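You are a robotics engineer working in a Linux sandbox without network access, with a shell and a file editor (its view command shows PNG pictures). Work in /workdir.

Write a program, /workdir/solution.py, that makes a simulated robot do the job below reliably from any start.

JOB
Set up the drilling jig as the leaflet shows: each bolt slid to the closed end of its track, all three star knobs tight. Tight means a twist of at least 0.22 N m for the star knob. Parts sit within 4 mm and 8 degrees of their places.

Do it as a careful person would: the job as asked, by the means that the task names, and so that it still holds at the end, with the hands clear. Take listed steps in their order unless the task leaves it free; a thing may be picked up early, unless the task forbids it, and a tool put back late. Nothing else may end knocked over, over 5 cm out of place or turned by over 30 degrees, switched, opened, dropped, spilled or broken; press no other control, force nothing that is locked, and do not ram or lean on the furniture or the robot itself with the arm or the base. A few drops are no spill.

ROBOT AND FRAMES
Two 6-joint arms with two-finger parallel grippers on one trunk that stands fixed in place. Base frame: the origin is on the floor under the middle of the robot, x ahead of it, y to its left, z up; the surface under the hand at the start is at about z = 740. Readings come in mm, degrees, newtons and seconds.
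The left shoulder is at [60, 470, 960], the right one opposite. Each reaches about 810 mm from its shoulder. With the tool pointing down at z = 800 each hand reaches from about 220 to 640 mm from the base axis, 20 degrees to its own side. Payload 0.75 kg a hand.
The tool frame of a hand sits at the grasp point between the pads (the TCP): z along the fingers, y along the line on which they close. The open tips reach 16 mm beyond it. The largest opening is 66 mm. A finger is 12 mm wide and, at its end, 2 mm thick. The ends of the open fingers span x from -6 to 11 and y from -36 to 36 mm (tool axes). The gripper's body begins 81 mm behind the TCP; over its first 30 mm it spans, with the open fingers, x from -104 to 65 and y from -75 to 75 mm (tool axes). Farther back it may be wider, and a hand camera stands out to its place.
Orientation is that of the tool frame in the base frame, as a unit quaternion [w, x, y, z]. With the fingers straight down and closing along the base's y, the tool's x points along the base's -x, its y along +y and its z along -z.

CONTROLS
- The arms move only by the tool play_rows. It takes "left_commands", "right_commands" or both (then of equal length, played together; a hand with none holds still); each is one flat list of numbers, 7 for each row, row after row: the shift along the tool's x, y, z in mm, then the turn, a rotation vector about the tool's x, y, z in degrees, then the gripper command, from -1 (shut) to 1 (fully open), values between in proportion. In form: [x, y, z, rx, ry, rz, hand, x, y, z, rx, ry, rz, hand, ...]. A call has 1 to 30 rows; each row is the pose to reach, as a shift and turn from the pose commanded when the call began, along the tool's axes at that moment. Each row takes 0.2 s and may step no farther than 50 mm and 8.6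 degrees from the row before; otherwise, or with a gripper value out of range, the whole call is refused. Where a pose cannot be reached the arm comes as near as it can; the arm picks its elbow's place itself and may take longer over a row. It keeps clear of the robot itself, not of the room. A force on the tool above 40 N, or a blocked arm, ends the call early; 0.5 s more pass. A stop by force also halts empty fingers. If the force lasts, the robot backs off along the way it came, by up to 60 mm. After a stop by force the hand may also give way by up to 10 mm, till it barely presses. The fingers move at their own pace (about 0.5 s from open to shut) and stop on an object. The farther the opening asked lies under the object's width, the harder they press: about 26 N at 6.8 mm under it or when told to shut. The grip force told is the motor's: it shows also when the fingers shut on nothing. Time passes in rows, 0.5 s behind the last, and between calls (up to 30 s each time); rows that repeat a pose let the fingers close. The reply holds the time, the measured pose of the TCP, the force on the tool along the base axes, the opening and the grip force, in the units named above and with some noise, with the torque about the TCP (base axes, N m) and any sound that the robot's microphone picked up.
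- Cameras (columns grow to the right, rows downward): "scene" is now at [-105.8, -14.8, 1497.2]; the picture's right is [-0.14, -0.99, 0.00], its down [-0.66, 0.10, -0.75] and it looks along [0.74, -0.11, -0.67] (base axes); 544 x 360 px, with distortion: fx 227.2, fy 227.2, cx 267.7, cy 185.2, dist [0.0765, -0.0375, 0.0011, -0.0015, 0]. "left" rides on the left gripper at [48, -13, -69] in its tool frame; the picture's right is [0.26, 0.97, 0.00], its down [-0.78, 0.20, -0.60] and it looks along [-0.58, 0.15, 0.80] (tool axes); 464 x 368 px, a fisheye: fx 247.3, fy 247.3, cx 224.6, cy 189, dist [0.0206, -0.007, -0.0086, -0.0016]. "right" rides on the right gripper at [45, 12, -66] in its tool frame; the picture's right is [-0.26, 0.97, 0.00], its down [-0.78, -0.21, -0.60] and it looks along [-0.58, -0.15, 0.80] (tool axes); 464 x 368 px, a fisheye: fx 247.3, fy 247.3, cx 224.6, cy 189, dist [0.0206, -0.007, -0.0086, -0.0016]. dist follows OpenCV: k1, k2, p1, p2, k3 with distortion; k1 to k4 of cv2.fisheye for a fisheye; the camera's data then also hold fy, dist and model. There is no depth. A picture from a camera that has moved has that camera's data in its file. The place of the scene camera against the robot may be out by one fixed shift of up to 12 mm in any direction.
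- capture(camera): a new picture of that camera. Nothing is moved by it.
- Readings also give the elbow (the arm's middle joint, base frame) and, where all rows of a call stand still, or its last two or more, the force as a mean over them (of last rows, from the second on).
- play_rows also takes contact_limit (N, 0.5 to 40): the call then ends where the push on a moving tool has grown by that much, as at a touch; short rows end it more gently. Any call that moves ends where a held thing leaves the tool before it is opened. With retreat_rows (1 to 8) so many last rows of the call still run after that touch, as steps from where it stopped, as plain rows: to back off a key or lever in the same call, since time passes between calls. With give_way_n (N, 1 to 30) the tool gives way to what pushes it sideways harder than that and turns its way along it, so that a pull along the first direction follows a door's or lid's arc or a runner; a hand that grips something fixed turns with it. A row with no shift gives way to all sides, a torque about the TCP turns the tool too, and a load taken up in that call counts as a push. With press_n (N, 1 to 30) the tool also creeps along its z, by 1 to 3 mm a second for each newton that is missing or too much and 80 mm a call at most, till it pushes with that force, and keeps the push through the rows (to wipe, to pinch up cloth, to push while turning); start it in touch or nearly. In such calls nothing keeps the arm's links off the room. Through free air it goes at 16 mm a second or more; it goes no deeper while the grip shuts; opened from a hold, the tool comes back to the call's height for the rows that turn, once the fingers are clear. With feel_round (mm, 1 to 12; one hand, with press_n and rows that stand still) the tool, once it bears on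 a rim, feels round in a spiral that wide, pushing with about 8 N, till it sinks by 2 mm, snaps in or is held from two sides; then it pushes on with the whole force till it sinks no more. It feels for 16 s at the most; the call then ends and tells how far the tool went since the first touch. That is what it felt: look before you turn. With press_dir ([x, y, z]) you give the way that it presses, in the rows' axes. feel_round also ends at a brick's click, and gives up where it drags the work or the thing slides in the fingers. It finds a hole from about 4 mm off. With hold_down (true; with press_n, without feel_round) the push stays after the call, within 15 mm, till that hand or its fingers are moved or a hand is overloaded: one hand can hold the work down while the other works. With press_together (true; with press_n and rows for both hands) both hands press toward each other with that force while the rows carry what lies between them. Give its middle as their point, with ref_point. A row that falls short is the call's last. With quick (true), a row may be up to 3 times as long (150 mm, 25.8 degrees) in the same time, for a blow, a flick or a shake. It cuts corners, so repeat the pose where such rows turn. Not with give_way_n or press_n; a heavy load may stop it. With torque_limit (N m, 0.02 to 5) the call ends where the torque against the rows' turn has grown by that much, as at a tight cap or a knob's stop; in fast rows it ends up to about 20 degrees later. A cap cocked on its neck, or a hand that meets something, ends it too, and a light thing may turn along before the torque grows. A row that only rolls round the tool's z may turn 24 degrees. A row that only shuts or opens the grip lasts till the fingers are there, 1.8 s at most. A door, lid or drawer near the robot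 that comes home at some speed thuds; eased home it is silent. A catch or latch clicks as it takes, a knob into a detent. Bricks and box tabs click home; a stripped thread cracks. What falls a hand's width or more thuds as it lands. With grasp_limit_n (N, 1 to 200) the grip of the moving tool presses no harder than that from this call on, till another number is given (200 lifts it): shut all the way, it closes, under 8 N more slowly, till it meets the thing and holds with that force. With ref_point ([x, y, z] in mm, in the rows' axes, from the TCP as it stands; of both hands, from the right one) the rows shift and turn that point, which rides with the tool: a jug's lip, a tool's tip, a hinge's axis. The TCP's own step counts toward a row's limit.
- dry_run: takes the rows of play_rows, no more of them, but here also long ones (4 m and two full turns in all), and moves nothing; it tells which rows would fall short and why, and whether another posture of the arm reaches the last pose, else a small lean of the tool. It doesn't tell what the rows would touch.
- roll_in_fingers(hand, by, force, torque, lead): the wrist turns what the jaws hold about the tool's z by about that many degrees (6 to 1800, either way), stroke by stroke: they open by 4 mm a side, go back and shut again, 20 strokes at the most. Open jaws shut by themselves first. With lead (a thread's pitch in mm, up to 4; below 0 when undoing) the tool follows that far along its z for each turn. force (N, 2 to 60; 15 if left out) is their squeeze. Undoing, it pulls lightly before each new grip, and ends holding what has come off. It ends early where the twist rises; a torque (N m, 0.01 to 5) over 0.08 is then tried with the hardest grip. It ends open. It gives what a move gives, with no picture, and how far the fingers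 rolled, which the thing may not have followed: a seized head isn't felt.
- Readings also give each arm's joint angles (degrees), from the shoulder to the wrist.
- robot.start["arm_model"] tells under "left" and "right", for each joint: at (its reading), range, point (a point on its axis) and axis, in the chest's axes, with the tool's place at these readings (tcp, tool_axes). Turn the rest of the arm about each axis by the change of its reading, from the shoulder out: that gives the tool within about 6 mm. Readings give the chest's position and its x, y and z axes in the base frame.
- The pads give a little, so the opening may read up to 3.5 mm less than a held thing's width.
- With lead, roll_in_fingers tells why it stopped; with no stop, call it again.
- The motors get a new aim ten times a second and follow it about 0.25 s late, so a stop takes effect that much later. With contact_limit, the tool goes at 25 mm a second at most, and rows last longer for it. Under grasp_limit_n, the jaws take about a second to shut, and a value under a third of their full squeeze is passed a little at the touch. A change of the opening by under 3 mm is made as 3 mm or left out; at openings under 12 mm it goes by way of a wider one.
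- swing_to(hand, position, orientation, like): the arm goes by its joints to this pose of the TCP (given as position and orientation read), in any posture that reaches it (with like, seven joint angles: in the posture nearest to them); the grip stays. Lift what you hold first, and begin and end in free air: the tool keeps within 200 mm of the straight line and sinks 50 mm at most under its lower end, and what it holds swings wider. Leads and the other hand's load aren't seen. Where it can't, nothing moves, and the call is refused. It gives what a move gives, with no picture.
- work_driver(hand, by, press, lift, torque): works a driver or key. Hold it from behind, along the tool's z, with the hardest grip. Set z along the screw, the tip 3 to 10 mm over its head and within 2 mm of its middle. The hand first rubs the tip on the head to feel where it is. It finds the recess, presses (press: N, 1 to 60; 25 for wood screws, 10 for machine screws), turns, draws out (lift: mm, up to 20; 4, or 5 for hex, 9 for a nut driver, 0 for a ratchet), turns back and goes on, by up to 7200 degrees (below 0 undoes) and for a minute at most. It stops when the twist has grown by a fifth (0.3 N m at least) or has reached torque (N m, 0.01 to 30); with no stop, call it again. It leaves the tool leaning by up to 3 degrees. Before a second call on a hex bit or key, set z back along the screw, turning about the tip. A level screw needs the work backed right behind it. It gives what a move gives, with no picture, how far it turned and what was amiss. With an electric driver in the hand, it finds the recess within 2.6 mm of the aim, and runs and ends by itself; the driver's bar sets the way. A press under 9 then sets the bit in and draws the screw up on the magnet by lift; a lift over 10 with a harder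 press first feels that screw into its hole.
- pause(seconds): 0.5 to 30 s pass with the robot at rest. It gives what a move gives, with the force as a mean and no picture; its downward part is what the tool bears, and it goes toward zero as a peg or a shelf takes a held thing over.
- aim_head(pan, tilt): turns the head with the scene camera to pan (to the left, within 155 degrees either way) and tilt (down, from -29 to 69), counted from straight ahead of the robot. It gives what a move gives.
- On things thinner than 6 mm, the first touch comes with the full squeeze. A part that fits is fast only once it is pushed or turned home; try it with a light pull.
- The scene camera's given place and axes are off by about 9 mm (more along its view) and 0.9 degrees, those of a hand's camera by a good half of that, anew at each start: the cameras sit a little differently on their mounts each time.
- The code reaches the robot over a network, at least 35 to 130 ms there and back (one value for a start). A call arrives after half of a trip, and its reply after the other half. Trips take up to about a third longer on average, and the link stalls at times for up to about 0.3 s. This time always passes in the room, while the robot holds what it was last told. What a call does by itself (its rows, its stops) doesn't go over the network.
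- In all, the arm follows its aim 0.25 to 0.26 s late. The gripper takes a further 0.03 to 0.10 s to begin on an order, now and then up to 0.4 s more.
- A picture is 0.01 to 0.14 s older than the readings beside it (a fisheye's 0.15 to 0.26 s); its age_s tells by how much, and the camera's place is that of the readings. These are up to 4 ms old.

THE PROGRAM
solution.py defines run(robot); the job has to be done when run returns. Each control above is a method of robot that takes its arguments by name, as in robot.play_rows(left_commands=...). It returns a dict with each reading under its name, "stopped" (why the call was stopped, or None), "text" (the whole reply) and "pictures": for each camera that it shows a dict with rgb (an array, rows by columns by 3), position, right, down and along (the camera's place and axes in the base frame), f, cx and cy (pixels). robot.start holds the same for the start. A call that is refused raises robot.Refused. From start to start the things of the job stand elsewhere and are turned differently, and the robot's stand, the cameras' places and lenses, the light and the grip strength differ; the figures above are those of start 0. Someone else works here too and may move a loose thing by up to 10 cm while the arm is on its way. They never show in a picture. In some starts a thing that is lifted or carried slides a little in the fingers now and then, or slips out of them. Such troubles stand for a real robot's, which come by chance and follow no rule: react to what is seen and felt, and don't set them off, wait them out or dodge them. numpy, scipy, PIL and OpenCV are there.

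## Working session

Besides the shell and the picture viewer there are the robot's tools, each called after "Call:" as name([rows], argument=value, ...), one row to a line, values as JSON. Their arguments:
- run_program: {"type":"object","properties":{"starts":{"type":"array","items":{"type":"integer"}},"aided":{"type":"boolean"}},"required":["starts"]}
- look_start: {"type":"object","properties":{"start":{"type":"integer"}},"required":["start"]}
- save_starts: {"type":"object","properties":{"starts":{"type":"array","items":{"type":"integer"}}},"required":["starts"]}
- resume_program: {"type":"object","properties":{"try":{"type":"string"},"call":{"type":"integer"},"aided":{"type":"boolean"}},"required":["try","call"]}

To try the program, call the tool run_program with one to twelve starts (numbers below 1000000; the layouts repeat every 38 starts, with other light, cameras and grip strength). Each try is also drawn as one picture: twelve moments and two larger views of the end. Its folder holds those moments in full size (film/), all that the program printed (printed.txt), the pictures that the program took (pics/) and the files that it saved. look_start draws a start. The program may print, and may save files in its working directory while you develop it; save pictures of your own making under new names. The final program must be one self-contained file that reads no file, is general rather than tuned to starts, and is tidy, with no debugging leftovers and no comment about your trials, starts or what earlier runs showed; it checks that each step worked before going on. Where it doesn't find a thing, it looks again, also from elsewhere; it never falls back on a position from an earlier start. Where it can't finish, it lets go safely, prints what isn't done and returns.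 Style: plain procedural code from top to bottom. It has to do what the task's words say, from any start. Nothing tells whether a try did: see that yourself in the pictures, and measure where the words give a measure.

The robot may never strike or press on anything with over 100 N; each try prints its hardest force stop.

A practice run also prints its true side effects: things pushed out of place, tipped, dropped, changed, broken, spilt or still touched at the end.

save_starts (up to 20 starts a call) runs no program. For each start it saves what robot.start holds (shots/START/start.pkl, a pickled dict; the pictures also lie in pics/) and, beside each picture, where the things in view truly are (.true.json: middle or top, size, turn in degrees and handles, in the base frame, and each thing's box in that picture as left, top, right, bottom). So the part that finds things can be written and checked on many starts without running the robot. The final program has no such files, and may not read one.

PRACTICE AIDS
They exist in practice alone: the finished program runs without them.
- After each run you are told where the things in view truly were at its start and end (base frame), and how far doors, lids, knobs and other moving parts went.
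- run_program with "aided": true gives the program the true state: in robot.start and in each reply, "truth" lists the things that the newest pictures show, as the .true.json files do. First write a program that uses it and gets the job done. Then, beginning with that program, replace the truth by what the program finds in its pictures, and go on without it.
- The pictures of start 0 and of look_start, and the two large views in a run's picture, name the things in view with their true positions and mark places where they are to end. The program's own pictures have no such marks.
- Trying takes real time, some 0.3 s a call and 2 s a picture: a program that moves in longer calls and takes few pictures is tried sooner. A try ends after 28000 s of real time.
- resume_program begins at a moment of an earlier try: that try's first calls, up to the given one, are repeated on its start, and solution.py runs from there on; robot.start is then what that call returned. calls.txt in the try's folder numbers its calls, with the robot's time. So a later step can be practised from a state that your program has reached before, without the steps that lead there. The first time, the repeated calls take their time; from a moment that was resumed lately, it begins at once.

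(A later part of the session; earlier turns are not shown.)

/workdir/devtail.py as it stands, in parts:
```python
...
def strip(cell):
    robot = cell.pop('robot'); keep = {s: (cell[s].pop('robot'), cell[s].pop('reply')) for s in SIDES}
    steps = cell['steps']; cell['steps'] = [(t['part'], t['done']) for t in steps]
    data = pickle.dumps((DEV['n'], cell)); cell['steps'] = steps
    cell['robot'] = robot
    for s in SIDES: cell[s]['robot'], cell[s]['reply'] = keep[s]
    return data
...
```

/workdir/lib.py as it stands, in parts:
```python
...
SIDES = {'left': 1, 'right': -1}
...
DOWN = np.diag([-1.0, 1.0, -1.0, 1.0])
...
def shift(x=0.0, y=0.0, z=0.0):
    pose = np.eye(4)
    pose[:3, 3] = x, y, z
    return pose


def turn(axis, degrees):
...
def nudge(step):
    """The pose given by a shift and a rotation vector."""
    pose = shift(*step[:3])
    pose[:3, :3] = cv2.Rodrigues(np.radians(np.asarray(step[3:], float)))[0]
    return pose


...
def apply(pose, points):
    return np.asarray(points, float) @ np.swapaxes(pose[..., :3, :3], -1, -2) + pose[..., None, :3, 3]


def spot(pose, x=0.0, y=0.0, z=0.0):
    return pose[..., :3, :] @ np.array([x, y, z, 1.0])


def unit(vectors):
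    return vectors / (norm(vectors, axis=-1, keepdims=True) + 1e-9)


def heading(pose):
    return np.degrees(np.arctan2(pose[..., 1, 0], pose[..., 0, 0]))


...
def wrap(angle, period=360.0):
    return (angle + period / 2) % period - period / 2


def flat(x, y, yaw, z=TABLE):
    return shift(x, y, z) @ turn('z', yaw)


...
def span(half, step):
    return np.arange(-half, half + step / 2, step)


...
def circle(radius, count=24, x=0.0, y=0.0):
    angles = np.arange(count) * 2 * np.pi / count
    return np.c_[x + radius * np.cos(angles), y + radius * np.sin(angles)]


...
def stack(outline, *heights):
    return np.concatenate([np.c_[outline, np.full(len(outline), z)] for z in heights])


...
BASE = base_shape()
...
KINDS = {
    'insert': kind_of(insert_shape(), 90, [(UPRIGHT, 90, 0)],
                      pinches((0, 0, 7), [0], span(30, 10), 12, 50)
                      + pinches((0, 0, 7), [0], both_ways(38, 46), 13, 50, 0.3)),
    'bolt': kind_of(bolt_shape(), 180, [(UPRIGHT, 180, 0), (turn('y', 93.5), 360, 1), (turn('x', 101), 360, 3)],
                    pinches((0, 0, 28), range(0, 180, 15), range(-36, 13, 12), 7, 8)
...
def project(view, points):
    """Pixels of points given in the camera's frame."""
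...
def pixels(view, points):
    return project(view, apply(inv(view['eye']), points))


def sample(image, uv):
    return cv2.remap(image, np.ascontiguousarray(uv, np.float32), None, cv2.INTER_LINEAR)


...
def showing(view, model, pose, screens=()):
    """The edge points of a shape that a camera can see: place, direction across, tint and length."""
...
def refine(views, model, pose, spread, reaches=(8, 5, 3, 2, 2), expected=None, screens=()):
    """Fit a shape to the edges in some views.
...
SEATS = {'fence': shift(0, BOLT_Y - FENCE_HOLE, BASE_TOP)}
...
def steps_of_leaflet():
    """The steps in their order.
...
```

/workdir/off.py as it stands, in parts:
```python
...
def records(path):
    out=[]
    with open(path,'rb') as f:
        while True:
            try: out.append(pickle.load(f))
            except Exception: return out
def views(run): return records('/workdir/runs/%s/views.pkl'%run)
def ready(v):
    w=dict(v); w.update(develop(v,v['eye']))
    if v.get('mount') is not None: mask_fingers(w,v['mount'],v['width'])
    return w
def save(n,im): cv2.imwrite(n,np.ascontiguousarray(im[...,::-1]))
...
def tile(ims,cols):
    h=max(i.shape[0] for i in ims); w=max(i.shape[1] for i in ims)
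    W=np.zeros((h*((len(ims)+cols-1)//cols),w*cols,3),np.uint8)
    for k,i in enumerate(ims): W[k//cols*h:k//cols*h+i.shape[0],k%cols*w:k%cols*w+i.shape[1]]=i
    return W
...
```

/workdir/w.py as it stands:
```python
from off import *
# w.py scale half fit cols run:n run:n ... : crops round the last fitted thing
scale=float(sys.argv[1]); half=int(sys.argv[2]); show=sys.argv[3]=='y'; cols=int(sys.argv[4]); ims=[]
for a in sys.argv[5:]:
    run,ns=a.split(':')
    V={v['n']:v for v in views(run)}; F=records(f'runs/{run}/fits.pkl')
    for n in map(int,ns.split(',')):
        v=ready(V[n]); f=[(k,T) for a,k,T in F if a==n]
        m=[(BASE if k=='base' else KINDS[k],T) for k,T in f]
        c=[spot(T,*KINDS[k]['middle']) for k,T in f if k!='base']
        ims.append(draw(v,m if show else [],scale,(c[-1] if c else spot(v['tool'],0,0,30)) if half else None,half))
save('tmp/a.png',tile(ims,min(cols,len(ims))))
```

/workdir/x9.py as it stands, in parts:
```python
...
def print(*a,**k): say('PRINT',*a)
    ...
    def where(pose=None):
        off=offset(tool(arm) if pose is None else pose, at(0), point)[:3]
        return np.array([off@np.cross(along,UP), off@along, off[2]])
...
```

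```bash
cd /workdir; cat > t26.py <<'EOF'
import glob,json,sys
for p in sorted(glob.glob('runs/%s_*/notes.txt'%sys.argv[1])):
    print(p.split('/')[1]); last=None
    for l in open(p):
        if 'TRIAL' in l:
            t=json.loads(l[l.index('{'):]); key=(t['step'])
            if key!=last: print('  ',t['step'],t['side'],'lean',t['lean'],'fw',t['leanfw'],'out',t['out'],'elbow',t['elbow']); last=key
            L=t['log']
            print('   ',l[1:l.index(' ')],'h',t['h'],'OK' if t['ok'] else '--','z0 %.0f'%L[0][2],' '.join('%.1f/%.1f'%(a[1],a[2]) for a in L[1:]),'=>',t['end'],t['pushed'])
        elif 'Trouble' in l or 'TROUBLE' in l or 'Error' in l: print('  ',l.strip()[:150])
EOF
python t26.py 029
```

```text
029_start1
   raise Trouble('the base was not recognised')
   <run_path>.Trouble: the base was not recognised
029_start10
   the first bolt left lean 22 fw 7 out 1.0 elbow 107
    99 h 2.5 -- z0 5 -0.0/1.3 4.9/1.0 5.1/0.9 6.0/0.6 => [2.8, 5.8, 1.3] 4.7
   raise Trouble('the base is not where it was')
   <run_path>.Trouble: the base is not where it was
029_start11
   the first bolt right lean 10 fw -9 out -1.0 elbow 45
    157 h 4.5 OK z0 11 -1.5/5.7 3.2/0.5 3.6/0.6 3.7/0.6 3.6/0.5 3.6/0.5 3.6/0.4 3.5/0.4 3.3/0.4 3.3/0.4 3.2/0.4 => [0.3, 15.3, 1.4] 0.5
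   raise Trouble(f"the {side} arm was stopped ({reply['stopped']})")
   <run_path>.Trouble: the right arm was stopped (stopped in row 7 (right hand): the force on the tool passed its limit at 40 N (the readings are from af
029_start15
   the first bolt left lean 1 fw 1 out 0.8 elbow 102
    95 h 2.5 OK z0 9 -0.7/2.1 4.0/1.6 4.3/1.6 4.6/1.6 4.8/1.5 4.8/1.8 5.6/1.7 => [-1.4, 12.5, 1.6] 2.5
    120 h 1.5 OK z0 8 2.1/3.0 2.5/2.8 2.8/2.7 3.1/2.5 3.7/2.3 4.4/2.0 5.2/1.6 => [-3.0, 15.4, -2.8] 0.4
    146 h 4.5 -- z0 20 -3.3/3.4 1.5/2.8 1.4/2.0 1.4/1.9 1.4/2.0 1.4/1.8 1.5/1.8 1.5/1.8 1.5/1.8 1.6/1.7 1.6/1.7 => [-0.6, 2.0, -0.2] 6.1
    167 h -1.5 -- z0 4 -0.8/-2.3 3.6/-0.9 3.6/-1.0 4.2/-1.3 4.1/-2.0 4.3/-2.9 => [3.8, -0.2, -2.9] 8.0
    186 h 3.5 -- z0 5 -2.3/2.3 4.4/4.5 4.6/4.4 4.7/3.6 5.0/3.6 5.3/3.4 => [0.3, 7.6, 3.2] 4.5
    206 h 0.5 -- z0 6 -1.3/0.4 2.2/1.0 2.5/0.8 2.6/-0.1 2.5/-1.5 2.5/-1.6 2.7/-2.9 => [-0.3, 0.6, -3.4] 6.0
    225 h -0.5 -- z0 1 -1.4/-1.8 3.4/-0.6 3.8/-0.6 3.7/-0.8 3.6/-1.4 3.8/-3.4 => [0.6, 0.3, -4.0] 5.4
    241 h 1.5 -- z0 2 -2.0/0.6 4.4/0.7 4.9/0.4 5.1/0.4 5.8/0.2 => [1.1, 5.7, -0.0] 3.3
    255 h 3.0 -- z0 6 -1.1/2.3 5.5/7.0 => [-0.7, 15.7, 7.4] 0.3
    270 h 0.0 -- z0 4 -0.0/-1.1 5.5/2.4 => [-0.4, 5.6, -0.4] 2.5
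    283 h 1.5 -- z0 6 0.0/1.6 5.5/5.6 => [-0.4, 5.5, 3.1] 3.0
   raise Trouble('no entry')
   <run_path>.Trouble: no entry
029_start16
   the first bolt left lean 2 fw 2 out 0.2 elbow 98
    97 h -1.5 -- z0 2 -1.0/-2.2 0.9/-2.7 => [1.9, 2.7, -2.8] 2.9
    110 h 1.5 OK z0 6 -0.8/1.2 6.0/0.3 => [0.6, 13.3, 0.4] 1.3
    126 h -0.5 -- z0 1 -2.0/-0.4 1.5/-1.3 1.7/-2.6 => [0.1, 10.9, 1.0] 0.7
    143 h 0.5 OK z0 1 -2.4/-0.0 0.2/-2.0 0.4/-2.2 0.7/-2.5 => [0.1, 17.0, 0.6] 6.2
    160 h 4.5 OK z0 2 -2.2/1.8 1.2/1.1 1.3/0.2 1.5/-0.5 1.6/-0.7 1.4/-2.1 1.4/-2.6 => [0.4, 15.6, 0.8] 8.5
    178 h 2.5 OK z0 2 1.7/1.4 3.5/1.1 3.8/0.9 3.7/0.5 3.9/-0.3 4.3/-0.9 4.3/-1.4 4.3/-2.6 => [0.8, 15.3, 0.7] 4.4
   raise Trouble('the base is not where it was')
   <run_path>.Trouble: the base is not where it was
029_start4
   the first bolt left lean 2 fw 2 out -0.1 elbow 78
    97 h 1.5 OK z0 6 -0.0/0.7 4.0/0.8 4.7/0.8 4.8/0.8 4.9/0.6 4.9/-0.3 5.4/-1.6 => [2.6, 14.3, -0.9] 0.2
    113 h -0.5 OK z0 2 -0.9/-0.9 5.5/-0.9 => [2.5, 15.2, -0.4] 0.5
    136 h 3.5 OK z0 7 -0.9/3.3 1.8/3.4 1.9/2.3 1.9/1.9 1.8/0.8 2.4/-0.7 2.6/-0.8 3.1/-1.7 3.2/-2.0 3.0/-3.2 => [1.5, 15.2, -0.6] 0.3
    161 h 2.5 OK z0 6 -0.9/2.0 1.7/1.6 1.8/1.5 1.8/0.8 2.5/-0.3 3.0/-1.2 3.1/-1.8 3.2/-2.1 3.2/-3.1 => [1.4, 15.8, -0.5] 0.4
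    176 h -1.5 -- z0 2 -0.8/-2.1 1.8/-3.1 => [-0.1, 6.0, -1.4] 2.3
    191 h 0.5 -- z0 3 -0.7/0.5 6.6/0.4 => [-0.7, 8.8, 0.6] 1.2
    207 h 4.5 -- z0 9 0.1/3.5 4.7/2.4 4.9/2.3 4.9/2.2 5.2/2.2 5.3/1.4 => [1.5, 4.9, 1.4] 0.2
    225 h 1.5 OK z0 7 -0.8/0.6 3.3/0.6 3.5/0.5 3.6/0.5 4.9/-0.7 5.0/-1.2 5.2/-1.6 => [2.0, 14.2, 0.2] 0.2
   the second bolt right lean 3 fw 3 out 0.8 elbow 101
    310 h 3.5 -- z0 8 -1.2/2.7 4.5/2.5 4.8/2.5 4.5/1.6 4.6/0.9 4.6/-0.2 4.7/-0.2 4.7/-0.2 4.6/-0.7 4.6/-0.8 5.0/-0.8 => [-2.9, 6.4, -0.5] 3.6
    327 h 0.5 -- z0 4 -1.4/-1.1 2.4/-1.9 2.5/-2.1 2.5/-2.7 => [-9.1, 12.1, -3.9] 5.2
    345 h -0.5 -- z0 2 -1.8/-2.0 4.2/-1.8 4.3/-2.4 4.3/-3.2 => [-4.1, 4.5, -5.8] 3.2
    365 h 4.5 -- z0 10 -1.9/4.7 4.8/4.2 4.6/3.0 4.9/2.2 4.7/1.1 4.7/1.1 5.4/0.1 => [-2.5, 8.4, 0.7] 3.1
    381 h 2.5 -- z0 8 0.2/1.5 6.1/1.1 => [-2.0, 9.3, 0.6] 1.5
    394 h 1.5 -- z0 -6 -1.8/-6.4 3.1/-7.3 => [-2.1, 12.6, -5.2] 2.9
    409 h -1.5 -- z0 4 -0.9/-2.1 5.3/-2.6 => [-6.2, 0.9, -2.4] 9.3
    430 h 1.5 -- z0 6 -1.2/1.7 4.1/1.1 4.4/0.8 4.5/0.6 5.0/-0.1 5.2/-1.3 5.2/-1.4 5.2/-1.5 => [-1.5, 6.4, -3.7] 4.3
    443 h 3.0 -- z0 7 -0.7/2.4 6.5/2.6 => [-5.5, 16.8, 4.7] 0.2
    465 h 0.0 -- z0 18 -0.6/-0.9 2.3/0.4 2.4/0.2 2.6/-0.9 2.4/-1.9 2.5/-3.0 => [-9.0, 3.5, -3.6] 3.7
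    478 h 1.5 -- z0 -4 -0.4/-5.9 3.2/-6.3 => [-9.9, -1.0, -6.5] 7.7
   raise Trouble('no entry')
   <run_path>.Trouble: no entry
029_start5
   the first bolt left lean 3 fw 3 out 0.8 elbow 102
    91 h 3.5 OK z0 10 -0.4/3.3 4.2/3.2 4.3/2.8 4.0/2.0 5.7/1.0 => [0.8, 15.6, 1.0] 0.1
    106 h 2.5 OK z0 4 -0.5/2.1 5.2/1.6 6.2/1.6 => [1.0, 12.0, 1.0] 1.2
    122 h -1.5 -- z0 8 2.5/-1.7 7.3/-2.7 => [9.6, 5.6, -2.4] 5.6
    149 h 1.5 OK z0 13 -0.8/0.8 3.1/0.6 3.3/0.6 3.3/0.5 3.3/0.2 3.2/0.0 3.0/-0.1 2.8/-0.1 2.7/-0.4 2.4/-1.1 2.0/-1.5 => [-0.6, 12.7, -1.6] 7.7
    164 h -0.5 OK z0 7 -2.6/-2.4 4.6/-3.2 => [-1.3, 13.6, -3.1] 0.6
    184 h 4.5 -- z0 9 -1.5/3.2 3.2/1.4 4.2/1.2 4.0/0.5 4.1/-1.1 4.2/-1.6 4.5/-2.2 4.4/-3.0 => [-0.2, 8.3, -2.9] 7.2
    199 h 0.5 -- z0 6 -0.8/-0.0 5.4/-0.9 => [-0.2, -0.5, -0.5] 7.9
    219 h 1.5 -- z0 6 -1.0/0.2 3.0/-1.3 3.0/-1.5 3.2/-1.7 3.1/-2.5 3.1/-2.8 => [0.6, 1.3, -3.8] 5.0
    241 h 3.0 -- z0 8 -0.8/2.2 1.9/0.6 2.0/0.2 2.2/0.2 2.2/0.2 2.4/0.2 2.6/0.2 2.3/0.3 2.4/0.3 2.4/0.3 2.4/0.1 => [-4.7, 7.8, 0.7] 0.5
    257 h 0.0 -- z0 5 -0.8/-2.6 1.9/-3.1 => [-0.7, 2.9, 0.3] 3.3
    281 h 1.5 -- z0 7 -0.2/0.7 3.2/-0.2 3.3/-1.0 3.2/-1.4 3.3/-1.5 3.5/-1.6 3.4/-1.9 3.6/-2.2 3.6/-2.7 => [-1.8, 2.5, -5.8] 3.3
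   raise Trouble('no entry')
   <run_path>.Trouble: no entry
029_start6
   the first bolt right lean 3 fw 3 out -0.5 elbow 53
    117 h 4.5 -- z0 6 -1.0/4.2 0.3/4.4 0.5/4.4 0.5/4.3 0.6/4.1 0.7/3.4 0.9/2.9 0.9/2.0 2.1/-0.3 1.9/-0.4 1.8/-0.4 => [-2.1, 4.0, -0.3] 1.1
    134 h 2.5 OK z0 9 -0.7/1.8 5.4/0.9 => [-0.4, 13.2, 0.6] 0.8
    149 h -0.5 OK z0 6 0.3/-3.6 0.6/-3.9 => [0.8, 12.2, 0.4] 1.8
    171 h 1.5 OK z0 7 -1.6/0.2 1.6/-0.2 1.9/-0.2 2.0/-0.2 2.0/-0.2 2.1/-0.2 1.9/-0.2 2.2/-0.0 2.1/-0.0 2.0/-0.1 1.8/-0.1 => [0.7, 11.7, 0.5] 0.3
    198 h -1.5 -- z0 -0 -2.6/-1.5 -0.9/-1.7 -0.5/-1.6 -0.4/-1.6 -0.3/-1.5 -0.4/-1.5 -0.4/-1.6 -0.6/-1.6 -0.6/-1.6 -0.7/-1.7 -1.1/-1.9 => [2.6, 2.7, -1.1] 0.8
    219 h 3.5 -- z0 7 -1.3/-1.4 2.8/-2.7 => [14.2, -1.3, -1.6] 17.5
    245 h 0.5 -- z0 5 -7.4/0.3 -1.9/-0.2 -2.0/-0.2 -2.1/-0.3 -2.2/-0.4 -2.7/-0.9 -2.8/-1.1 -3.3/-1.7 -3.8/-2.8 => [-0.4, -9.8, -3.1] 3.1
    276 h 1.5 -- z0 4 -2.5/1.8 -1.1/1.9 -1.0/1.9 -0.9/1.9 -1.0/1.9 -1.0/1.8 -1.1/1.8 -1.1/1.7 -1.2/1.6 -1.4/1.5 -1.5/1.4 => [0.3, -2.3, 1.3] 1.9
    299 h 3.0 -- z0 8 -1.2/3.0 -0.0/2.8 0.5/3.0 0.5/3.1 0.5/3.0 0.5/3.0 0.4/3.0 0.4/2.9 0.2/2.7 -0.1/2.5 -0.3/2.3 => [0.2, -1.7, 2.2] 1.6
   raise Trouble('the base is not where it was')
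   <run_path>.Trouble: the base is not where it was
029_start8
   the first bolt left lean 15 fw 14 out 1.0 elbow 112
    100 h 2.5 OK z0 7 -0.8/1.8 3.2/0.6 2.8/-0.0 3.1/-0.4 4.4/-0.3 4.6/-0.4 4.8/-0.6 4.9/-1.0 5.2/-1.1 5.5/-1.1 => [0.5, 17.0, 0.1] 1.3
    119 h 3.5 OK z0 5 -1.4/3.4 4.5/4.1 4.8/4.0 4.7/2.8 4.8/2.6 4.6/1.5 5.8/0.2 => [0.4, 14.6, 0.3] 1.4
    139 h 0.5 OK z0 8 0.4/0.6 5.6/0.7 => [-0.4, 26.6, 0.5] 6.9
    152 h -1.5 OK z0 1 -2.0/-1.3 5.2/-0.6 5.5/-0.8 => [-0.9, 17.6, 1.0] 2.0
    175 h 4.5 OK z0 9 -1.0/3.5 3.2/3.0 3.8/2.5 4.0/2.1 3.8/1.4 4.8/1.1 4.9/1.1 5.5/0.9 => [-1.2, 31.7, 1.1] 11.7
    193 h -0.5 OK z0 2 -1.9/-1.4 3.1/-1.3 3.6/-1.4 3.6/-2.2 3.9/-2.4 4.3/-2.3 4.6/-2.9 => [-0.1, 16.2, 1.3] 1.0
    209 h 1.5 OK z0 2 -2.4/-1.6 2.3/-1.2 2.3/-1.7 2.6/-1.9 3.2/-2.5 => [-0.9, 23.5, 1.6] 7.7
   the second bolt left lean 11 fw -1 out 0.6 elbow 99
    251 h -1.5 -- z0 4 -0.0/-2.2 1.3/-4.3 => [0.7, 0.2, -3.6] 6.9
    277 h 4.5 -- z0 8 -1.4/3.4 0.4/2.5 0.5/2.2 0.5/1.6 0.6/1.4 1.1/-0.4 1.1/-1.5 1.2/-2.0 1.2/-2.0 1.4/-3.3 => [1.7, 2.4, -1.9] 4.1
    295 h 3.5 -- z0 6 -0.6/3.7 4.6/2.8 4.6/2.6 4.6/2.0 5.5/1.0 => [0.5, 6.9, 1.0] 1.5
    315 h 0.5 -- z0 4 -1.4/0.3 3.5/0.3 4.0/0.5 4.5/0.6 4.6/0.6 4.6/-0.2 4.6/-1.0 4.8/-2.2 5.1/-3.7 => [1.3, 6.2, -1.9] 2.7
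    332 h -0.5 -- z0 1 -0.8/-0.2 1.0/-1.3 1.0/-1.5 1.1/-1.6 1.2/-2.3 1.2/-2.5 0.9/-5.4 => [1.6, 2.7, -5.0] 2.3
    345 h 1.5 OK z0 5 -1.2/1.5 4.7/0.8 5.5/0.9 => [-0.1, 11.3, 1.4] 2.5
    360 h 2.5 OK z0 7 -0.6/2.1 5.4/0.8 => [0.0, 12.5, 0.9] 0.8
029_start9
   the first bolt left lean 2 fw 2 out 0.5 elbow 95
    119 h -1.5 -- z0 2 0.1/-1.4 1.0/-1.9 1.4/-1.9 1.6/-1.9 1.8/-1.6 2.1/-1.5 2.0/-1.7 2.1/-1.7 2.1/-1.7 2.6/-1.8 2.6/-1.8 => [3.5, 8.6, -1.3] 3.8
    129 h 2.5 -- z0 4 -1.1/2.5 7.3/2.6 => [0.4, 2.9, 1.5] 7.7
    150 h 4.5 -- z0 10 -0.3/4.6 4.5/2.7 4.5/2.5 4.4/2.0 4.4/0.8 4.4/0.5 6.1/-0.5 => [0.6, 7.2, -1.2] 2.0
    173 h 3.5 -- z0 6 0.1/2.1 1.6/2.0 1.6/1.9 1.8/1.8 2.1/1.7 2.8/0.1 3.0/-0.1 3.5/-1.0 3.6/-1.1 3.7/-1.2 3.7/-1.2 => [3.4, 8.9, -1.0] 3.9
    188 h 0.5 -- z0 6 -1.8/0.4 6.5/-0.4 => [-0.0, 10.0, 0.1] 7.2
    202 h 1.5 OK z0 6 -1.0/0.4 6.5/-0.3 => [0.2, 15.2, 0.1] 0.1
    219 h -0.5 -- z0 5 -1.7/-1.6 1.9/-2.1 2.0/-3.1 => [2.4, 7.4, -3.9] 2.9
    236 h 1.5 -- z0 9 -0.0/-0.1 5.4/-0.1 => [1.1, 5.9, 0.2] 7.4
    254 h 3.0 -- z0 6 -0.3/1.4 3.9/0.5 3.9/0.4 3.9/0.3 5.4/-0.9 => [0.4, 7.4, -0.7] 0.2
    279 h 0.0 -- z0 5 -1.3/-1.5 1.8/-1.6 2.1/-1.5 2.3/-1.5 2.4/-1.5 2.8/-1.4 2.9/-1.4 3.1/-1.5 3.2/-1.5 3.2/-1.5 3.3/-1.6 => [3.0, 9.6, -1.9] 4.3
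    300 h 1.5 -- z0 6 -1.7/0.1 4.2/-0.5 4.6/-0.6 4.7/-1.1 4.7/-1.3 4.8/-2.9 => [2.2, 7.6, -4.9] 0.3
   raise Trouble('no entry')
   <run_path>.Trouble: no entry
```

```bash
cd /workdir; python w.py 2.2 70 y 4 029_start4:191,207,381,430 029_start8:139,315 029_start6:276,299 029_start9:188,236 029_start15:241,270
```

```text
(no output)
```

View /workdir/tmp/a.png

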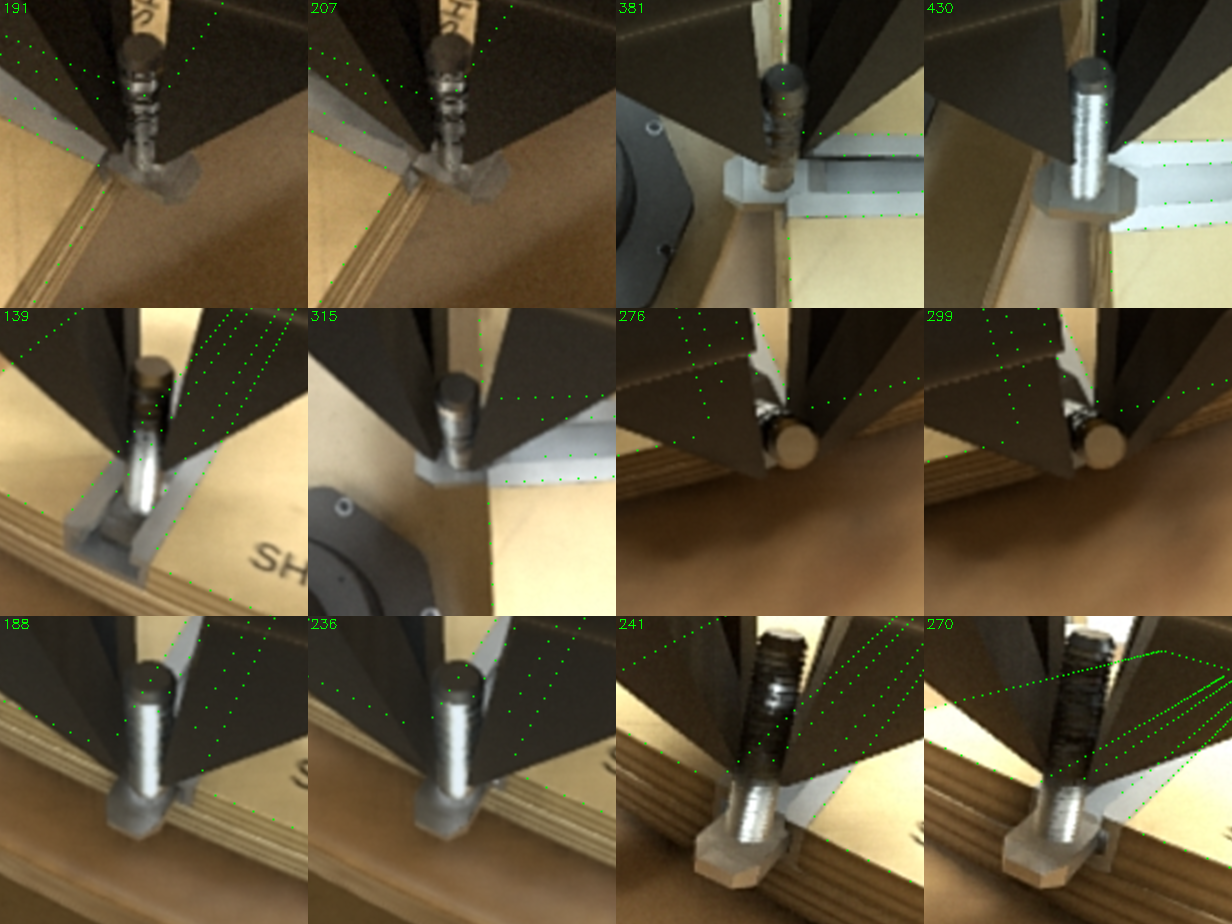

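```bash
cd /workdir; cat > t27.py <<'EOF'
from off import *
def tb(v,name,near):
    c=[t for t in v['truth'] or [] if t['name']==name]
    return min(c,key=lambda t:norm(np.array(t['centre'])-near)) if c else None
for p in sorted(glob.glob('runs/%s_*/fits.pkl'%sys.argv[1])):
    run=p.split('/')[1]; V={v['n']:v for v in views(run)}; F=records(p); by={}
    for n,k,T in F: by.setdefault(n,{})[k]=T
    out=[]
    for n,f in by.items():
        if 'base' in f and 'bolt' in f and V[n]['width']<10:
            v=V[n]; b=tb(v,'jig base',spot(f['base'])); t=tb(v,'track bolt',spot(f['bolt']))
            if not b or not t: continue
            B=min((flat(*b['centre'][:2],b['yaw']+a,b['centre'][2]-13) for a in (0,180)),key=lambda B:abs(wrap(heading(B)-heading(f['base']))))
            tr=spot(inv(B),*t['centre']); es=spot(inv(f['base'])@f['bolt'],z=20)
            d=inv(f['base'])@v['tool']
            out.append((n,*(es-tr),wrap(heading(f['bolt'])-heading(f['base'])-(t['yaw']-heading(B)),180),t['tilt'],np.degrees(np.arctan2(-d[0,0],-d[1,0]))))
    print(run)
    for o in out[::2]: print('   %d err %.1f %.1f %.1f yaw %.0f tilt %.0f look %.0f'%o)
EOF
python t27.py 029 | paste - - - | sed -E 's/\s+/ /g' | cut -c1-200
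```

```text
029_start10 83 err -5.9 1.8 -0.9 yaw 0 tilt 1 look 105 029_start11
 132 err -0.6 1.3 0.6 yaw 1 tilt 1 look -16 029_start15 77 err -0.5 0.3 0.6 yaw -1 tilt 1 look -15
 100 err 2.0 -5.3 2.5 yaw -2 tilt 11 look -17 151 err -0.2 -4.0 1.3 yaw -4 tilt 14 look -15 191 err 1.8 -4.3 2.6 yaw -4 tilt 14 look -14
 230 err -0.7 0.7 -1.6 yaw -2 tilt 15 look -16 259 err 0.1 2.9 -1.3 yaw -2 tilt 3 look -17 029_start16
 82 err -0.8 0.6 -1.2 yaw -0 tilt 1 look 105 102 err -0.8 -0.3 -0.1 yaw -0 tilt 1 look 105 134 err 0.1 -1.9 -1.2 yaw -0 tilt 0 look 106
 165 err 0.5 -14.0 -2.4 yaw 0 tilt 1 look 108 029_start4 79 err 1.9 0.1 -1.6 yaw 1 tilt 1 look 75
 103 err 1.7 -0.1 -1.6 yaw 1 tilt 2 look 76 142 err 2.7 0.1 -1.5 yaw 1 tilt 2 look 76 181 err 1.2 6.2 -0.8 yaw 2 tilt 2 look 76
 212 err 1.5 0.2 -0.4 yaw 2 tilt 2 look 76 291 err -0.2 0.5 0.3 yaw 1 tilt 2 look -104 332 err -1.3 6.3 0.6 yaw 1 tilt 3 look -104
 370 err 0.4 0.7 0.1 yaw 1 tilt 3 look -104 401 err 8.1 9.7 -5.0 yaw 3 tilt 25 look -104 435 err 8.4 2.1 -6.4 yaw 12 tilt 32 look -102
 471 err 4.7 1.0 -6.9 yaw 3 tilt 8 look -105 029_start5 76 err -1.1 1.6 0.6 yaw -1 tilt 0 look 105
 96 err -0.1 1.2 0.5 yaw -1 tilt 2 look 105 128 err -2.7 0.1 2.6 yaw -6 tilt 38 look 105 169 err -4.1 17.4 1.6 yaw -2 tilt 12 look 108
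 204 err -3.6 1.2 1.4 yaw -3 tilt 11 look 107 246 err -0.8 -0.1 2.3 yaw 5 tilt 1 look 107 029_start6
 92 err -2.6 -0.3 1.5 yaw -0 tilt 0 look 0 122 err -0.5 -0.4 -0.1 yaw 1 tilt 0 look 1 153 err -1.4 0.6 1.1 yaw -0 tilt 0 look 1
 204 err -0.2 -2.9 -0.0 yaw -14 tilt 15 look 2 252 err -0.8 -2.3 -3.0 yaw -11 tilt 36 look 2 304 err 0.5 -2.8 -3.0 yaw -10 tilt 36 look 2
029_start8 80 err -0.4 1.2 0.6 yaw -0 tilt 0 look -15 105 err -2.3 -0.5 0.3 yaw 1 tilt 2 look -13
 144 err 0.2 -1.1 -0.7 yaw 2 tilt 1 look -10 181 err -0.2 -0.2 0.9 yaw 2 tilt 1 look -10 239 err -2.4 0.4 3.4 yaw 0 tilt 1 look -74
 259 err -0.8 1.3 3.9 yaw 1 tilt 1 look -75 300 err 0.9 0.3 4.7 yaw -1 tilt 2 look -76 337 err 1.1 1.3 3.0 yaw -2 tilt 1 look -76
029_start9 95 err 1.1 -0.9 0.6 yaw 2 tilt 1 look -15 124 err 1.1 6.7 -0.2 yaw 1 tilt 2 look -13
 155 err -1.1 -1.0 0.4 yaw 1 tilt 0 look -13 193 err 1.4 -0.3 -0.3 yaw 1 tilt 1 look -11 225 err -0.4 7.0 -0.3 yaw 0 tilt 0 look -13
 259 err 0.2 1.0 -0.1 yaw 1 tilt 1 look -13 
```

```bash
cd /workdir; cat > t28.py <<'EOF'
from off import *
import lib
from scipy.ndimage import gaussian_filter1d
SM=[0]
def trace(view, uv, normals, tints, reach):
    steps = span(np.ceil(2 * reach) / 2 + 0.5, 0.5)
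    probes = uv[:, None] + steps[:, None] * normals[:, None]
    du, dv = (sample(slope, probes) for slope in (view['slopes'] if reach<SM[1] else view['broad']))
    nu, nv = normals[:, 0, None, None], normals[:, 1, None, None]
    over, along, signed = du * nu + dv * nv, dv * nu - du * nv, tints.any(1)[:, None]
    rise = np.where(signed, (over * tints[:, None]).sum(2), norm(over, axis=2))
    skew = np.where(signed, np.abs((along * tints[:, None]).sum(2)), norm(along, axis=2))
    strength = np.maximum(rise - 1.2 * skew, 0) * (sample(view['free'], probes) > 0.5)
    peak = (rise[:, 1:-1] >= rise[:, :-2]) & (rise[:, 1:-1] > rise[:, 2:])
    merit = peak * (strength / (strength + 0.06))[:, 1:-1] * np.exp(-(steps[1:-1] / reach) ** 2)
    row, k = np.arange(len(uv)), merit.argmax(1) + 1
    a, b, c = rise[row, k - 1], rise[row, k], rise[row, k + 1]
    offset = steps[k] + 0.5 * np.clip(0.5 * (a - c) / np.minimum(a - 2 * b + c, -1e-9), -0.5, 0.5)
    found = (strength[row, k] * (merit.max(1) > 0)) ** 2
    return offset, found / (found + 0.025 ** 2)
lib.trace=trace
rng=np.random.default_rng(0); items=[]
for p in sorted(glob.glob('runs/029_*/fits.pkl')):
    run=p.split('/')[1]; V={v['n']:v for v in views(run)}; F=records(p)
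    fs=[(run,n,T,V[n]) for n,k,T in F if k=='base' and V[n]['width']<10]
    items+=fs[::max(1,len(fs)//6)]
variants={'plain':(0,99,(16,12,8,5,3,2,2)),'s2':(2,6,(16,12,8,5,3,2,2)),'s3':(3,6,(16,12,8,5,3,2,2)),'s3b':(3,6,(24,16,10,6,4,3,2,2)),'s4':(4,9,(24,16,10,6,4,3,2,2))}
res={k:[] for k in variants}
for run,n,T,v in items[int(sys.argv[1])::2]:
    v=ready(v); starts=[T@nudge(rng.normal(size=6)*[3,4,1.5,.4,.4,1]) for _ in range(5)]; out={}
    for name,(s,lim,reaches) in variants.items():
        SM[:]=[s,lim]
        if s: v['broad']=[cv2.GaussianBlur(x,(0,0),s)*(s/1.5) for x in v['slopes']]
        out[name]=[refine([v],BASE,S,[6,6,2.5,.8,.8,3],reaches) for S in starts]
    best=max((f for fs in out.values() for f in fs),key=lambda f:f['match'])
    tip=spot(v['tool'],0,0,30)
    line=''
    for name in variants:
        e=[norm(spot(inv(f['pose']),*tip)-spot(inv(best['pose']),*tip)) for f in out[name]]; res[name]+=e
        line+=' %s %d'%(name,sum(np.array(e)>1.5))
    if any(x>1.5 for name in variants for x in res[name][-5:]): print(run[4:],n,'m %.2f'%best['match'],line)
for k,e in res.items(): print(k,len(e),(np.array(e)>1.5).sum(),np.median(e).round(2))
EOF
(python t28.py 0 > tmp/o0 2>&1 &  python t28.py 1 > tmp/o1 2>&1; wait); cat tmp/o0 tmp/o1
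```

```text
start15 77 m 0.72  plain 3 s2 3 s3 3 s3b 3 s4 3
start15 146 m 0.60  plain 4 s2 4 s3 4 s3b 4 s4 4
start16 110 m 0.76  plain 1 s2 1 s3 1 s3b 1 s4 1
start4 136 m 0.73  plain 2 s2 2 s3 3 s3b 3 s4 3
start4 291 m 0.88  plain 1 s2 1 s3 1 s3b 0 s4 0
start4 401 m 0.85  plain 4 s2 4 s3 4 s3b 2 s4 1
start5 76 m 0.71  plain 1 s2 0 s3 1 s3b 0 s4 0
start5 184 m 0.79  plain 4 s2 4 s3 4 s3b 2 s4 2
start5 241 m 0.65  plain 1 s2 1 s3 1 s3b 1 s4 1
start6 92 m 0.73  plain 4 s2 4 s3 5 s3b 5 s4 5
start6 219 m 0.68  plain 3 s2 3 s3 4 s3b 3 s4 4
start6 299 m 0.66  plain 2 s2 1 s3 2 s3b 1 s4 2
start8 125 m 0.62  plain 4 s2 4 s3 4 s3b 4 s4 4
start8 332 m 0.80  plain 1 s2 0 s3 0 s3b 0 s4 0
start9 124 m 0.80  plain 4 s2 4 s3 4 s3b 4 s4 4
start9 178 m 0.79  plain 5 s2 4 s3 4 s3b 4 s4 4
start9 225 m 0.77  plain 4 s2 4 s3 4 s3b 4 s4 4
start9 285 m 0.80  plain 4 s2 2 s3 2 s3b 1 s4 1
plain 145 52 0.28
s2 145 46 0.22
s3 145 51 0.25
s3b 145 42 0.22
s4 145 43 0.22
start11 132 m 0.81  plain 1 s2 0 s3 0 s3b 0 s4 0
start15 100 m 0.69  plain 4 s2 4 s3 4 s3b 4 s4 4
start15 172 m 0.57  plain 4 s2 4 s3 5 s3b 4 s4 4
start16 97 m 0.84  plain 2 s2 2 s3 0 s3b 0 s4 0
start16 126 m 0.80  plain 2 s2 2 s3 2 s3b 1 s4 1
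start4 191 m 0.70  plain 3 s2 3 s3 3 s3b 2 s4 3
start4 350 m 0.87  plain 2 s2 2 s3 0 s3b 0 s4 0
start5 96 m 0.76  plain 3 s2 2 s3 3 s3b 3 s4 3
start5 153 m 0.81  plain 4 s2 4 s3 4 s3b 4 s4 4
start5 204 m 0.84  plain 1 s2 1 s3 1 s3b 0 s4 0
start5 264 m 0.79  plain 1 s2 1 s3 1 s3b 0 s4 0
start6 122 m 0.65  plain 1 s2 1 s3 1 s3b 1 s4 1
start6 252 m 0.59  plain 2 s2 2 s3 2 s3b 3 s4 3
start8 175 m 0.71  plain 1 s2 1 s3 1 s3b 1 s4 1
start9 95 m 0.67  plain 3 s2 3 s3 3 s3b 3 s4 3
start9 150 m 0.72  plain 3 s2 3 s3 3 s3b 3 s4 3
start9 202 m 0.68  plain 3 s2 1 s3 1 s3b 3 s4 3
start9 254 m 0.72  plain 1 s2 0 s3 0 s3b 0 s4 1
plain 140 41 0.34
s2 140 36 0.27
s3 140 34 0.25
s3b 140 32 0.22
s4 140 34 0.24
```

```bash
cd /workdir; cat > t29.py <<'EOF'
from off import *
rng=np.random.default_rng(0); ims=[]
for a in sys.argv[1:]:
    run,n=a.split(':'); n=int(n)
    V={v['n']:v for v in views(run)}; T=[T for m,k,T in records(f'runs/{run}/fits.pkl') if m==n and k=='base'][0]
    v=ready(V[n]); im=cv2.resize(v['rgb'],None,fx=1.6,fy=1.6,interpolation=cv2.INTER_CUBIC)
    fs=[refine([v],BASE,T@nudge(rng.normal(size=6)*[3,4,1.5,.4,.4,1]),[6,6,2.5,.8,.8,3],(16,12,8,5,3,2,2)) for _ in range(8)]
    fs.sort(key=lambda f:-f['match']); tip=spot(v['tool'],0,0,30)
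    print(a,*['%.2f%s'%(f['match'],spot(inv(f['pose']),*tip)-spot(inv(fs[0]['pose']),*tip)) for f in fs])
    for f,c in ((fs[0],(0,0,255)),(fs[5],(255,0,0))):
        at=showing(v,BASE,f['pose'])[0]; uv=pixels(v,apply(f['pose'],at)); fr=sample(v['free'],uv[None])[0]>0.9
        for p in uv[fr]: cv2.circle(im,tuple(np.round((p+.5)*1.6-.5).astype(int)),1,c,-1)
    ims.append(im[::-1,::-1])
save('tmp/a.png',tile(ims,2))
EOF
python t29.py 029_start9:124 029_start15:100 029_start6:92 029_start8:125 | sed -E 's/ +/ /g'
```

```text
029_start9:124 0.78[0. 0. 0.] 0.77[-0.4 0.8 -1.5] 0.74[-2.5 8.8 -2.7] 0.73[-0.3 7.9 -1.1] 0.72[-0.2 7.8 -0.9] 0.70[ 0. 11.7 0.3] 0.70[ 0.1 11.8 0.2] 0.69[ 0.4 11.4 0.7]
029_start15:100 0.69[0. 0. 0.] 0.69[-0. 0.2 -0.4] 0.69[-1.1 1.4 -2.9] 0.69[-1.5 1.6 -3.4] 0.69[-0.2 0.2 -0.6] 0.68[-1.7 1.9 -4.1] 0.68[-0.8 0.9 -2.1] 0.33[ -0.9 -11.5 -2.3]
029_start6:92 0.74[0. 0. 0.] 0.72[-0. -0. 0.1] 0.72[ 0. -0.1 0.3] 0.72[-0. -0.1 0.2] 0.65[-2.6 -0.4 1.1] 0.65[-2.7 -0.7 1.7] 0.65[-2.7 -0.4 1.1] 0.64[-3.4 -0.7 2. ]
029_start8:125 0.60[0. 0. 0.] 0.60[-0.2 0.7 -0.8] 0.60[-0. -0. 0.] 0.60[ 0.1 -0.6 0.7] 0.60[ 0.3 -1.4 1.7] 0.60[ 0.2 -0.8 0.9] 0.59[ 0.4 -1.3 1.6] 0.58[ 0.6 -2.4 2.9]
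```

View /workdir/tmp/a.png

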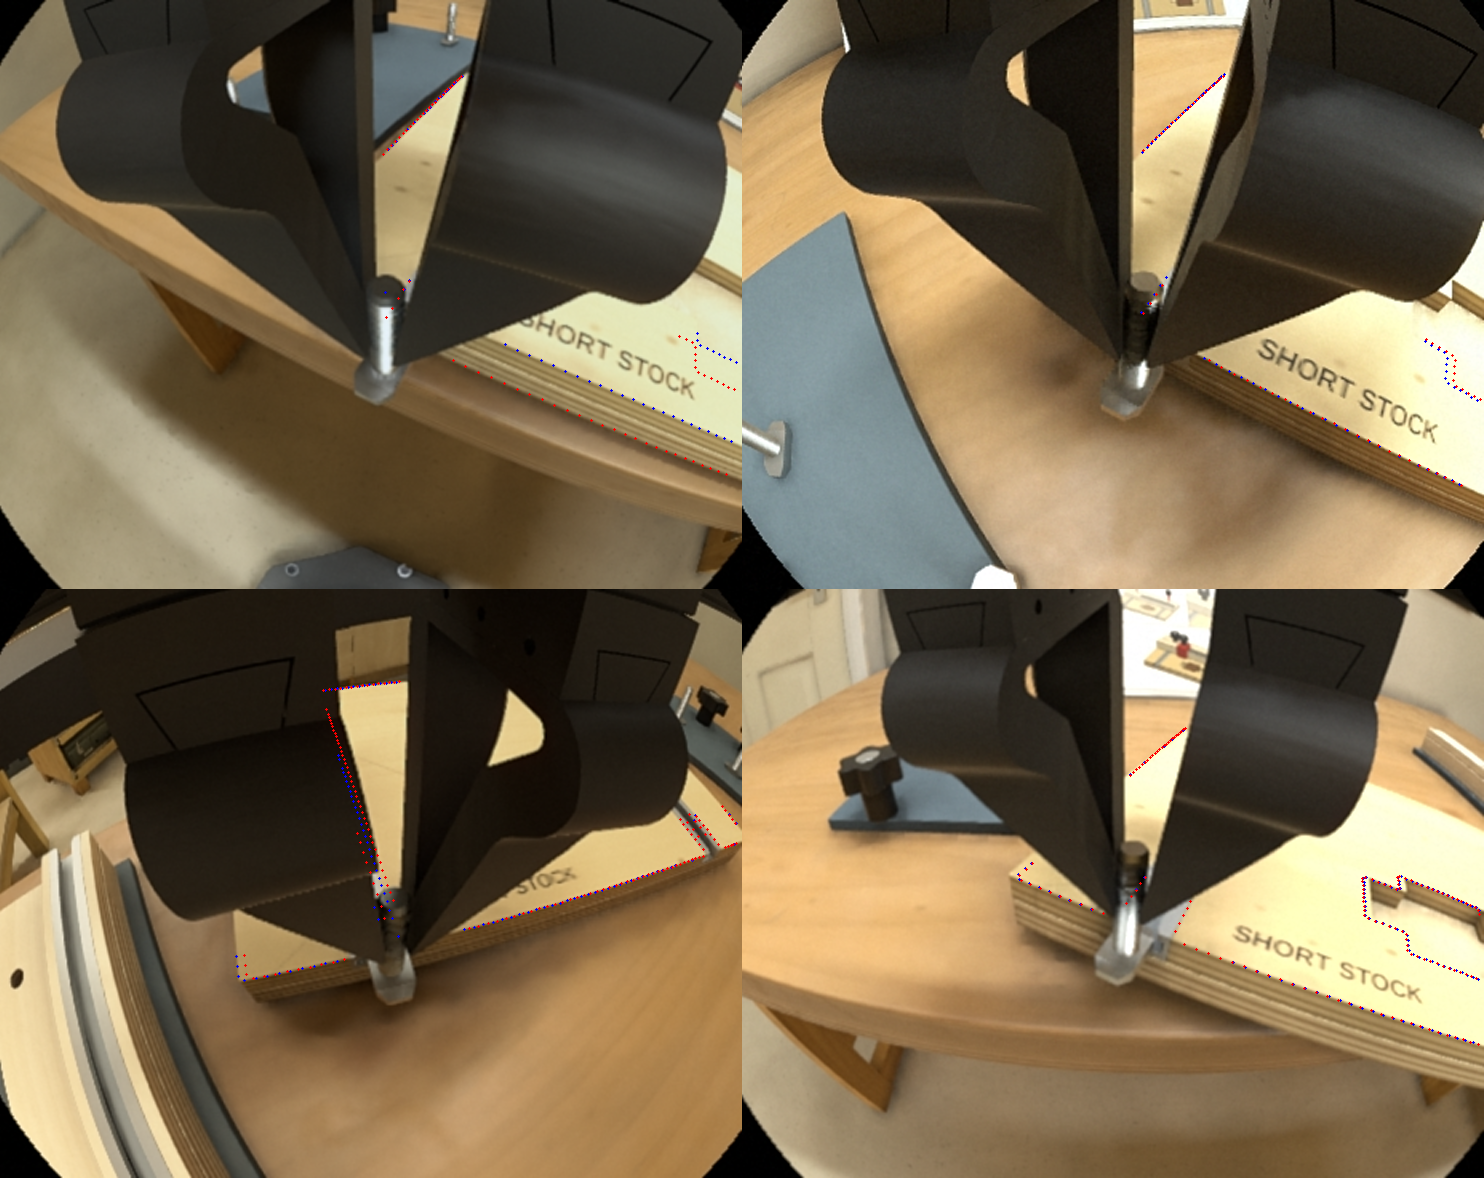

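```bash
cd /workdir; cat > t30.py <<'EOF'
from off import *
V=views('029_start4'); vs={s:[v for v in V if v['side']==s and v['mount'] is not None][0] for s in SIDES}
steps=steps_of_leaflet()
def info(v,model,pose,screens,point):
    at,across,tints,weight=showing(v,model,pose,screens)
    cam=inv(v['eye'])@pose; uv=project(v,apply(cam,at)); fr=sample(v['free'],uv[None])[0]>.9
    at,across,weight,uv=at[fr],across[fr],weight[fr],uv[fr]
    if len(at)<3: return np.zeros((6,6))
    rates=np.stack([project(v,apply(cam,at+.05*e))-uv for e in np.eye(3)],1)/.05
    sight=unit(at-spot(inv(cam))); tan=unit(np.einsum('mk,mku->mu',np.cross(across,sight),rates)); nr=tan[:,::-1]*[1,-1]
    pull=np.einsum('mku,mu->mk',rates,nr); J=np.c_[pull,np.radians(np.cross(apply(pose,at)-point,pull@pose[:3,:3].T))]; J[:,:3]=pull@pose[:3,:3].T
    return J.T@(J*weight[:,None])/8/.25*.6
for name,k,w,tcp,fence in (('bolt1',1,7,None,0),('bolt2',2,7,None,0),('bolt3',6,7,None,1),('knob1',4,35,1,1),('knob2',5,35,1,1),('knob3',8,35,1,1),('knob1o',4,56,1,1),('knob2o',5,56,1,1),('knob3o',8,56,1,1)):
  for side in ('left','right'):
    s=steps[k]; P=s['way'][0] if not tcp else shift(z=15)@s['way'][-1]; point=spot(P); o=''
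    v=dict(vs[side],width=w); v=ready(v)
    for az in range(0,360,30):
        T=shift(*point)@shift(z=38)@turn('z',az+180)@DOWN
        v['eye']=T@v['mount']; scr=[p@inv(P) for p in KINDS[s['kind']]['solids']]
        fs=[p@inv(SEATS['fence']) for p in KINDS['fence']['solids']] if fence else []
        I=info(v,BASE,np.eye(4),scr+fs,point)+np.diag(1/np.array([6,6,2.5,.8,.8,3])**2)
        if fence: I=I+info(v,KINDS['fence'],SEATS['fence'],scr,point)
        sd=np.sqrt(np.diag(inv(I)))[:3]; o+=' %4.2f'%norm(sd)
    print('%-7s%-6s'%(name,side),o)
print(' '*13,*['%4d'%a for a in range(0,360,30)],'= camera side (tool x) in base frame')
EOF
python t30.py
```

```text
bolt1  left    1.54 1.28 0.52 0.56 0.58 0.61 0.56 0.87 1.23 1.64 1.03 0.71
bolt1  right   0.67 1.52 1.29 0.51 0.58 0.67 0.72 0.74 1.07 1.18 1.11 0.94
bolt2  left    0.71 0.60 0.51 0.45 0.78 0.75 0.65 0.82 0.97 1.05 1.07 0.72
bolt2  right   0.59 0.64 0.59 0.51 0.47 0.82 0.78 0.71 0.97 2.38 1.10 0.98
bolt3  left    0.54 0.68 0.50 0.58 0.50 0.42 0.41 0.64 0.65 0.62 0.61 0.99
bolt3  right   0.65 0.74 0.66 0.39 0.51 0.46 0.43 0.42 0.72 0.84 0.69 0.73
knob1  left    0.50 0.50 0.46 0.56 0.39 0.32 0.31 0.34 0.38 0.40 0.40 0.42
knob1  right   0.44 0.51 0.50 0.61 0.56 0.39 0.34 0.32 0.35 0.40 0.40 0.41
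knob2  left    0.29 0.36 0.48 0.51 0.55 0.57 0.46 0.42 0.44 0.40 0.32 0.28
knob2  right   0.28 0.31 0.38 0.46 0.45 0.54 0.58 0.48 0.44 0.47 0.38 0.33
knob3  left    0.57 0.51 0.46 0.47 0.41 0.35 0.35 0.39 0.41 0.42 0.45 0.49
knob3  right   0.52 0.54 0.53 0.50 0.48 0.44 0.36 0.36 0.37 0.44 0.46 0.44
knob1o left    0.45 0.49 0.45 0.46 0.37 0.31 0.30 0.34 0.36 0.37 0.39 0.41
knob1o right   0.42 0.48 0.50 0.56 0.47 0.39 0.30 0.31 0.33 0.39 0.37 0.42
knob2o left    0.27 0.35 0.42 0.48 0.51 0.53 0.46 0.43 0.41 0.39 0.30 0.27
knob2o right   0.28 0.30 0.36 0.41 0.44 0.52 0.50 0.46 0.43 0.44 0.37 0.32
knob3o left    0.56 0.51 0.43 0.47 0.40 0.35 0.34 0.36 0.40 0.42 0.43 0.46
knob3o right   0.49 0.53 0.55 0.46 0.48 0.41 0.36 0.35 0.37 0.43 0.43 0.43
                 0   30   60   90  120  150  180  210  240  270  300  330 = camera side (tool x) in base frame
```

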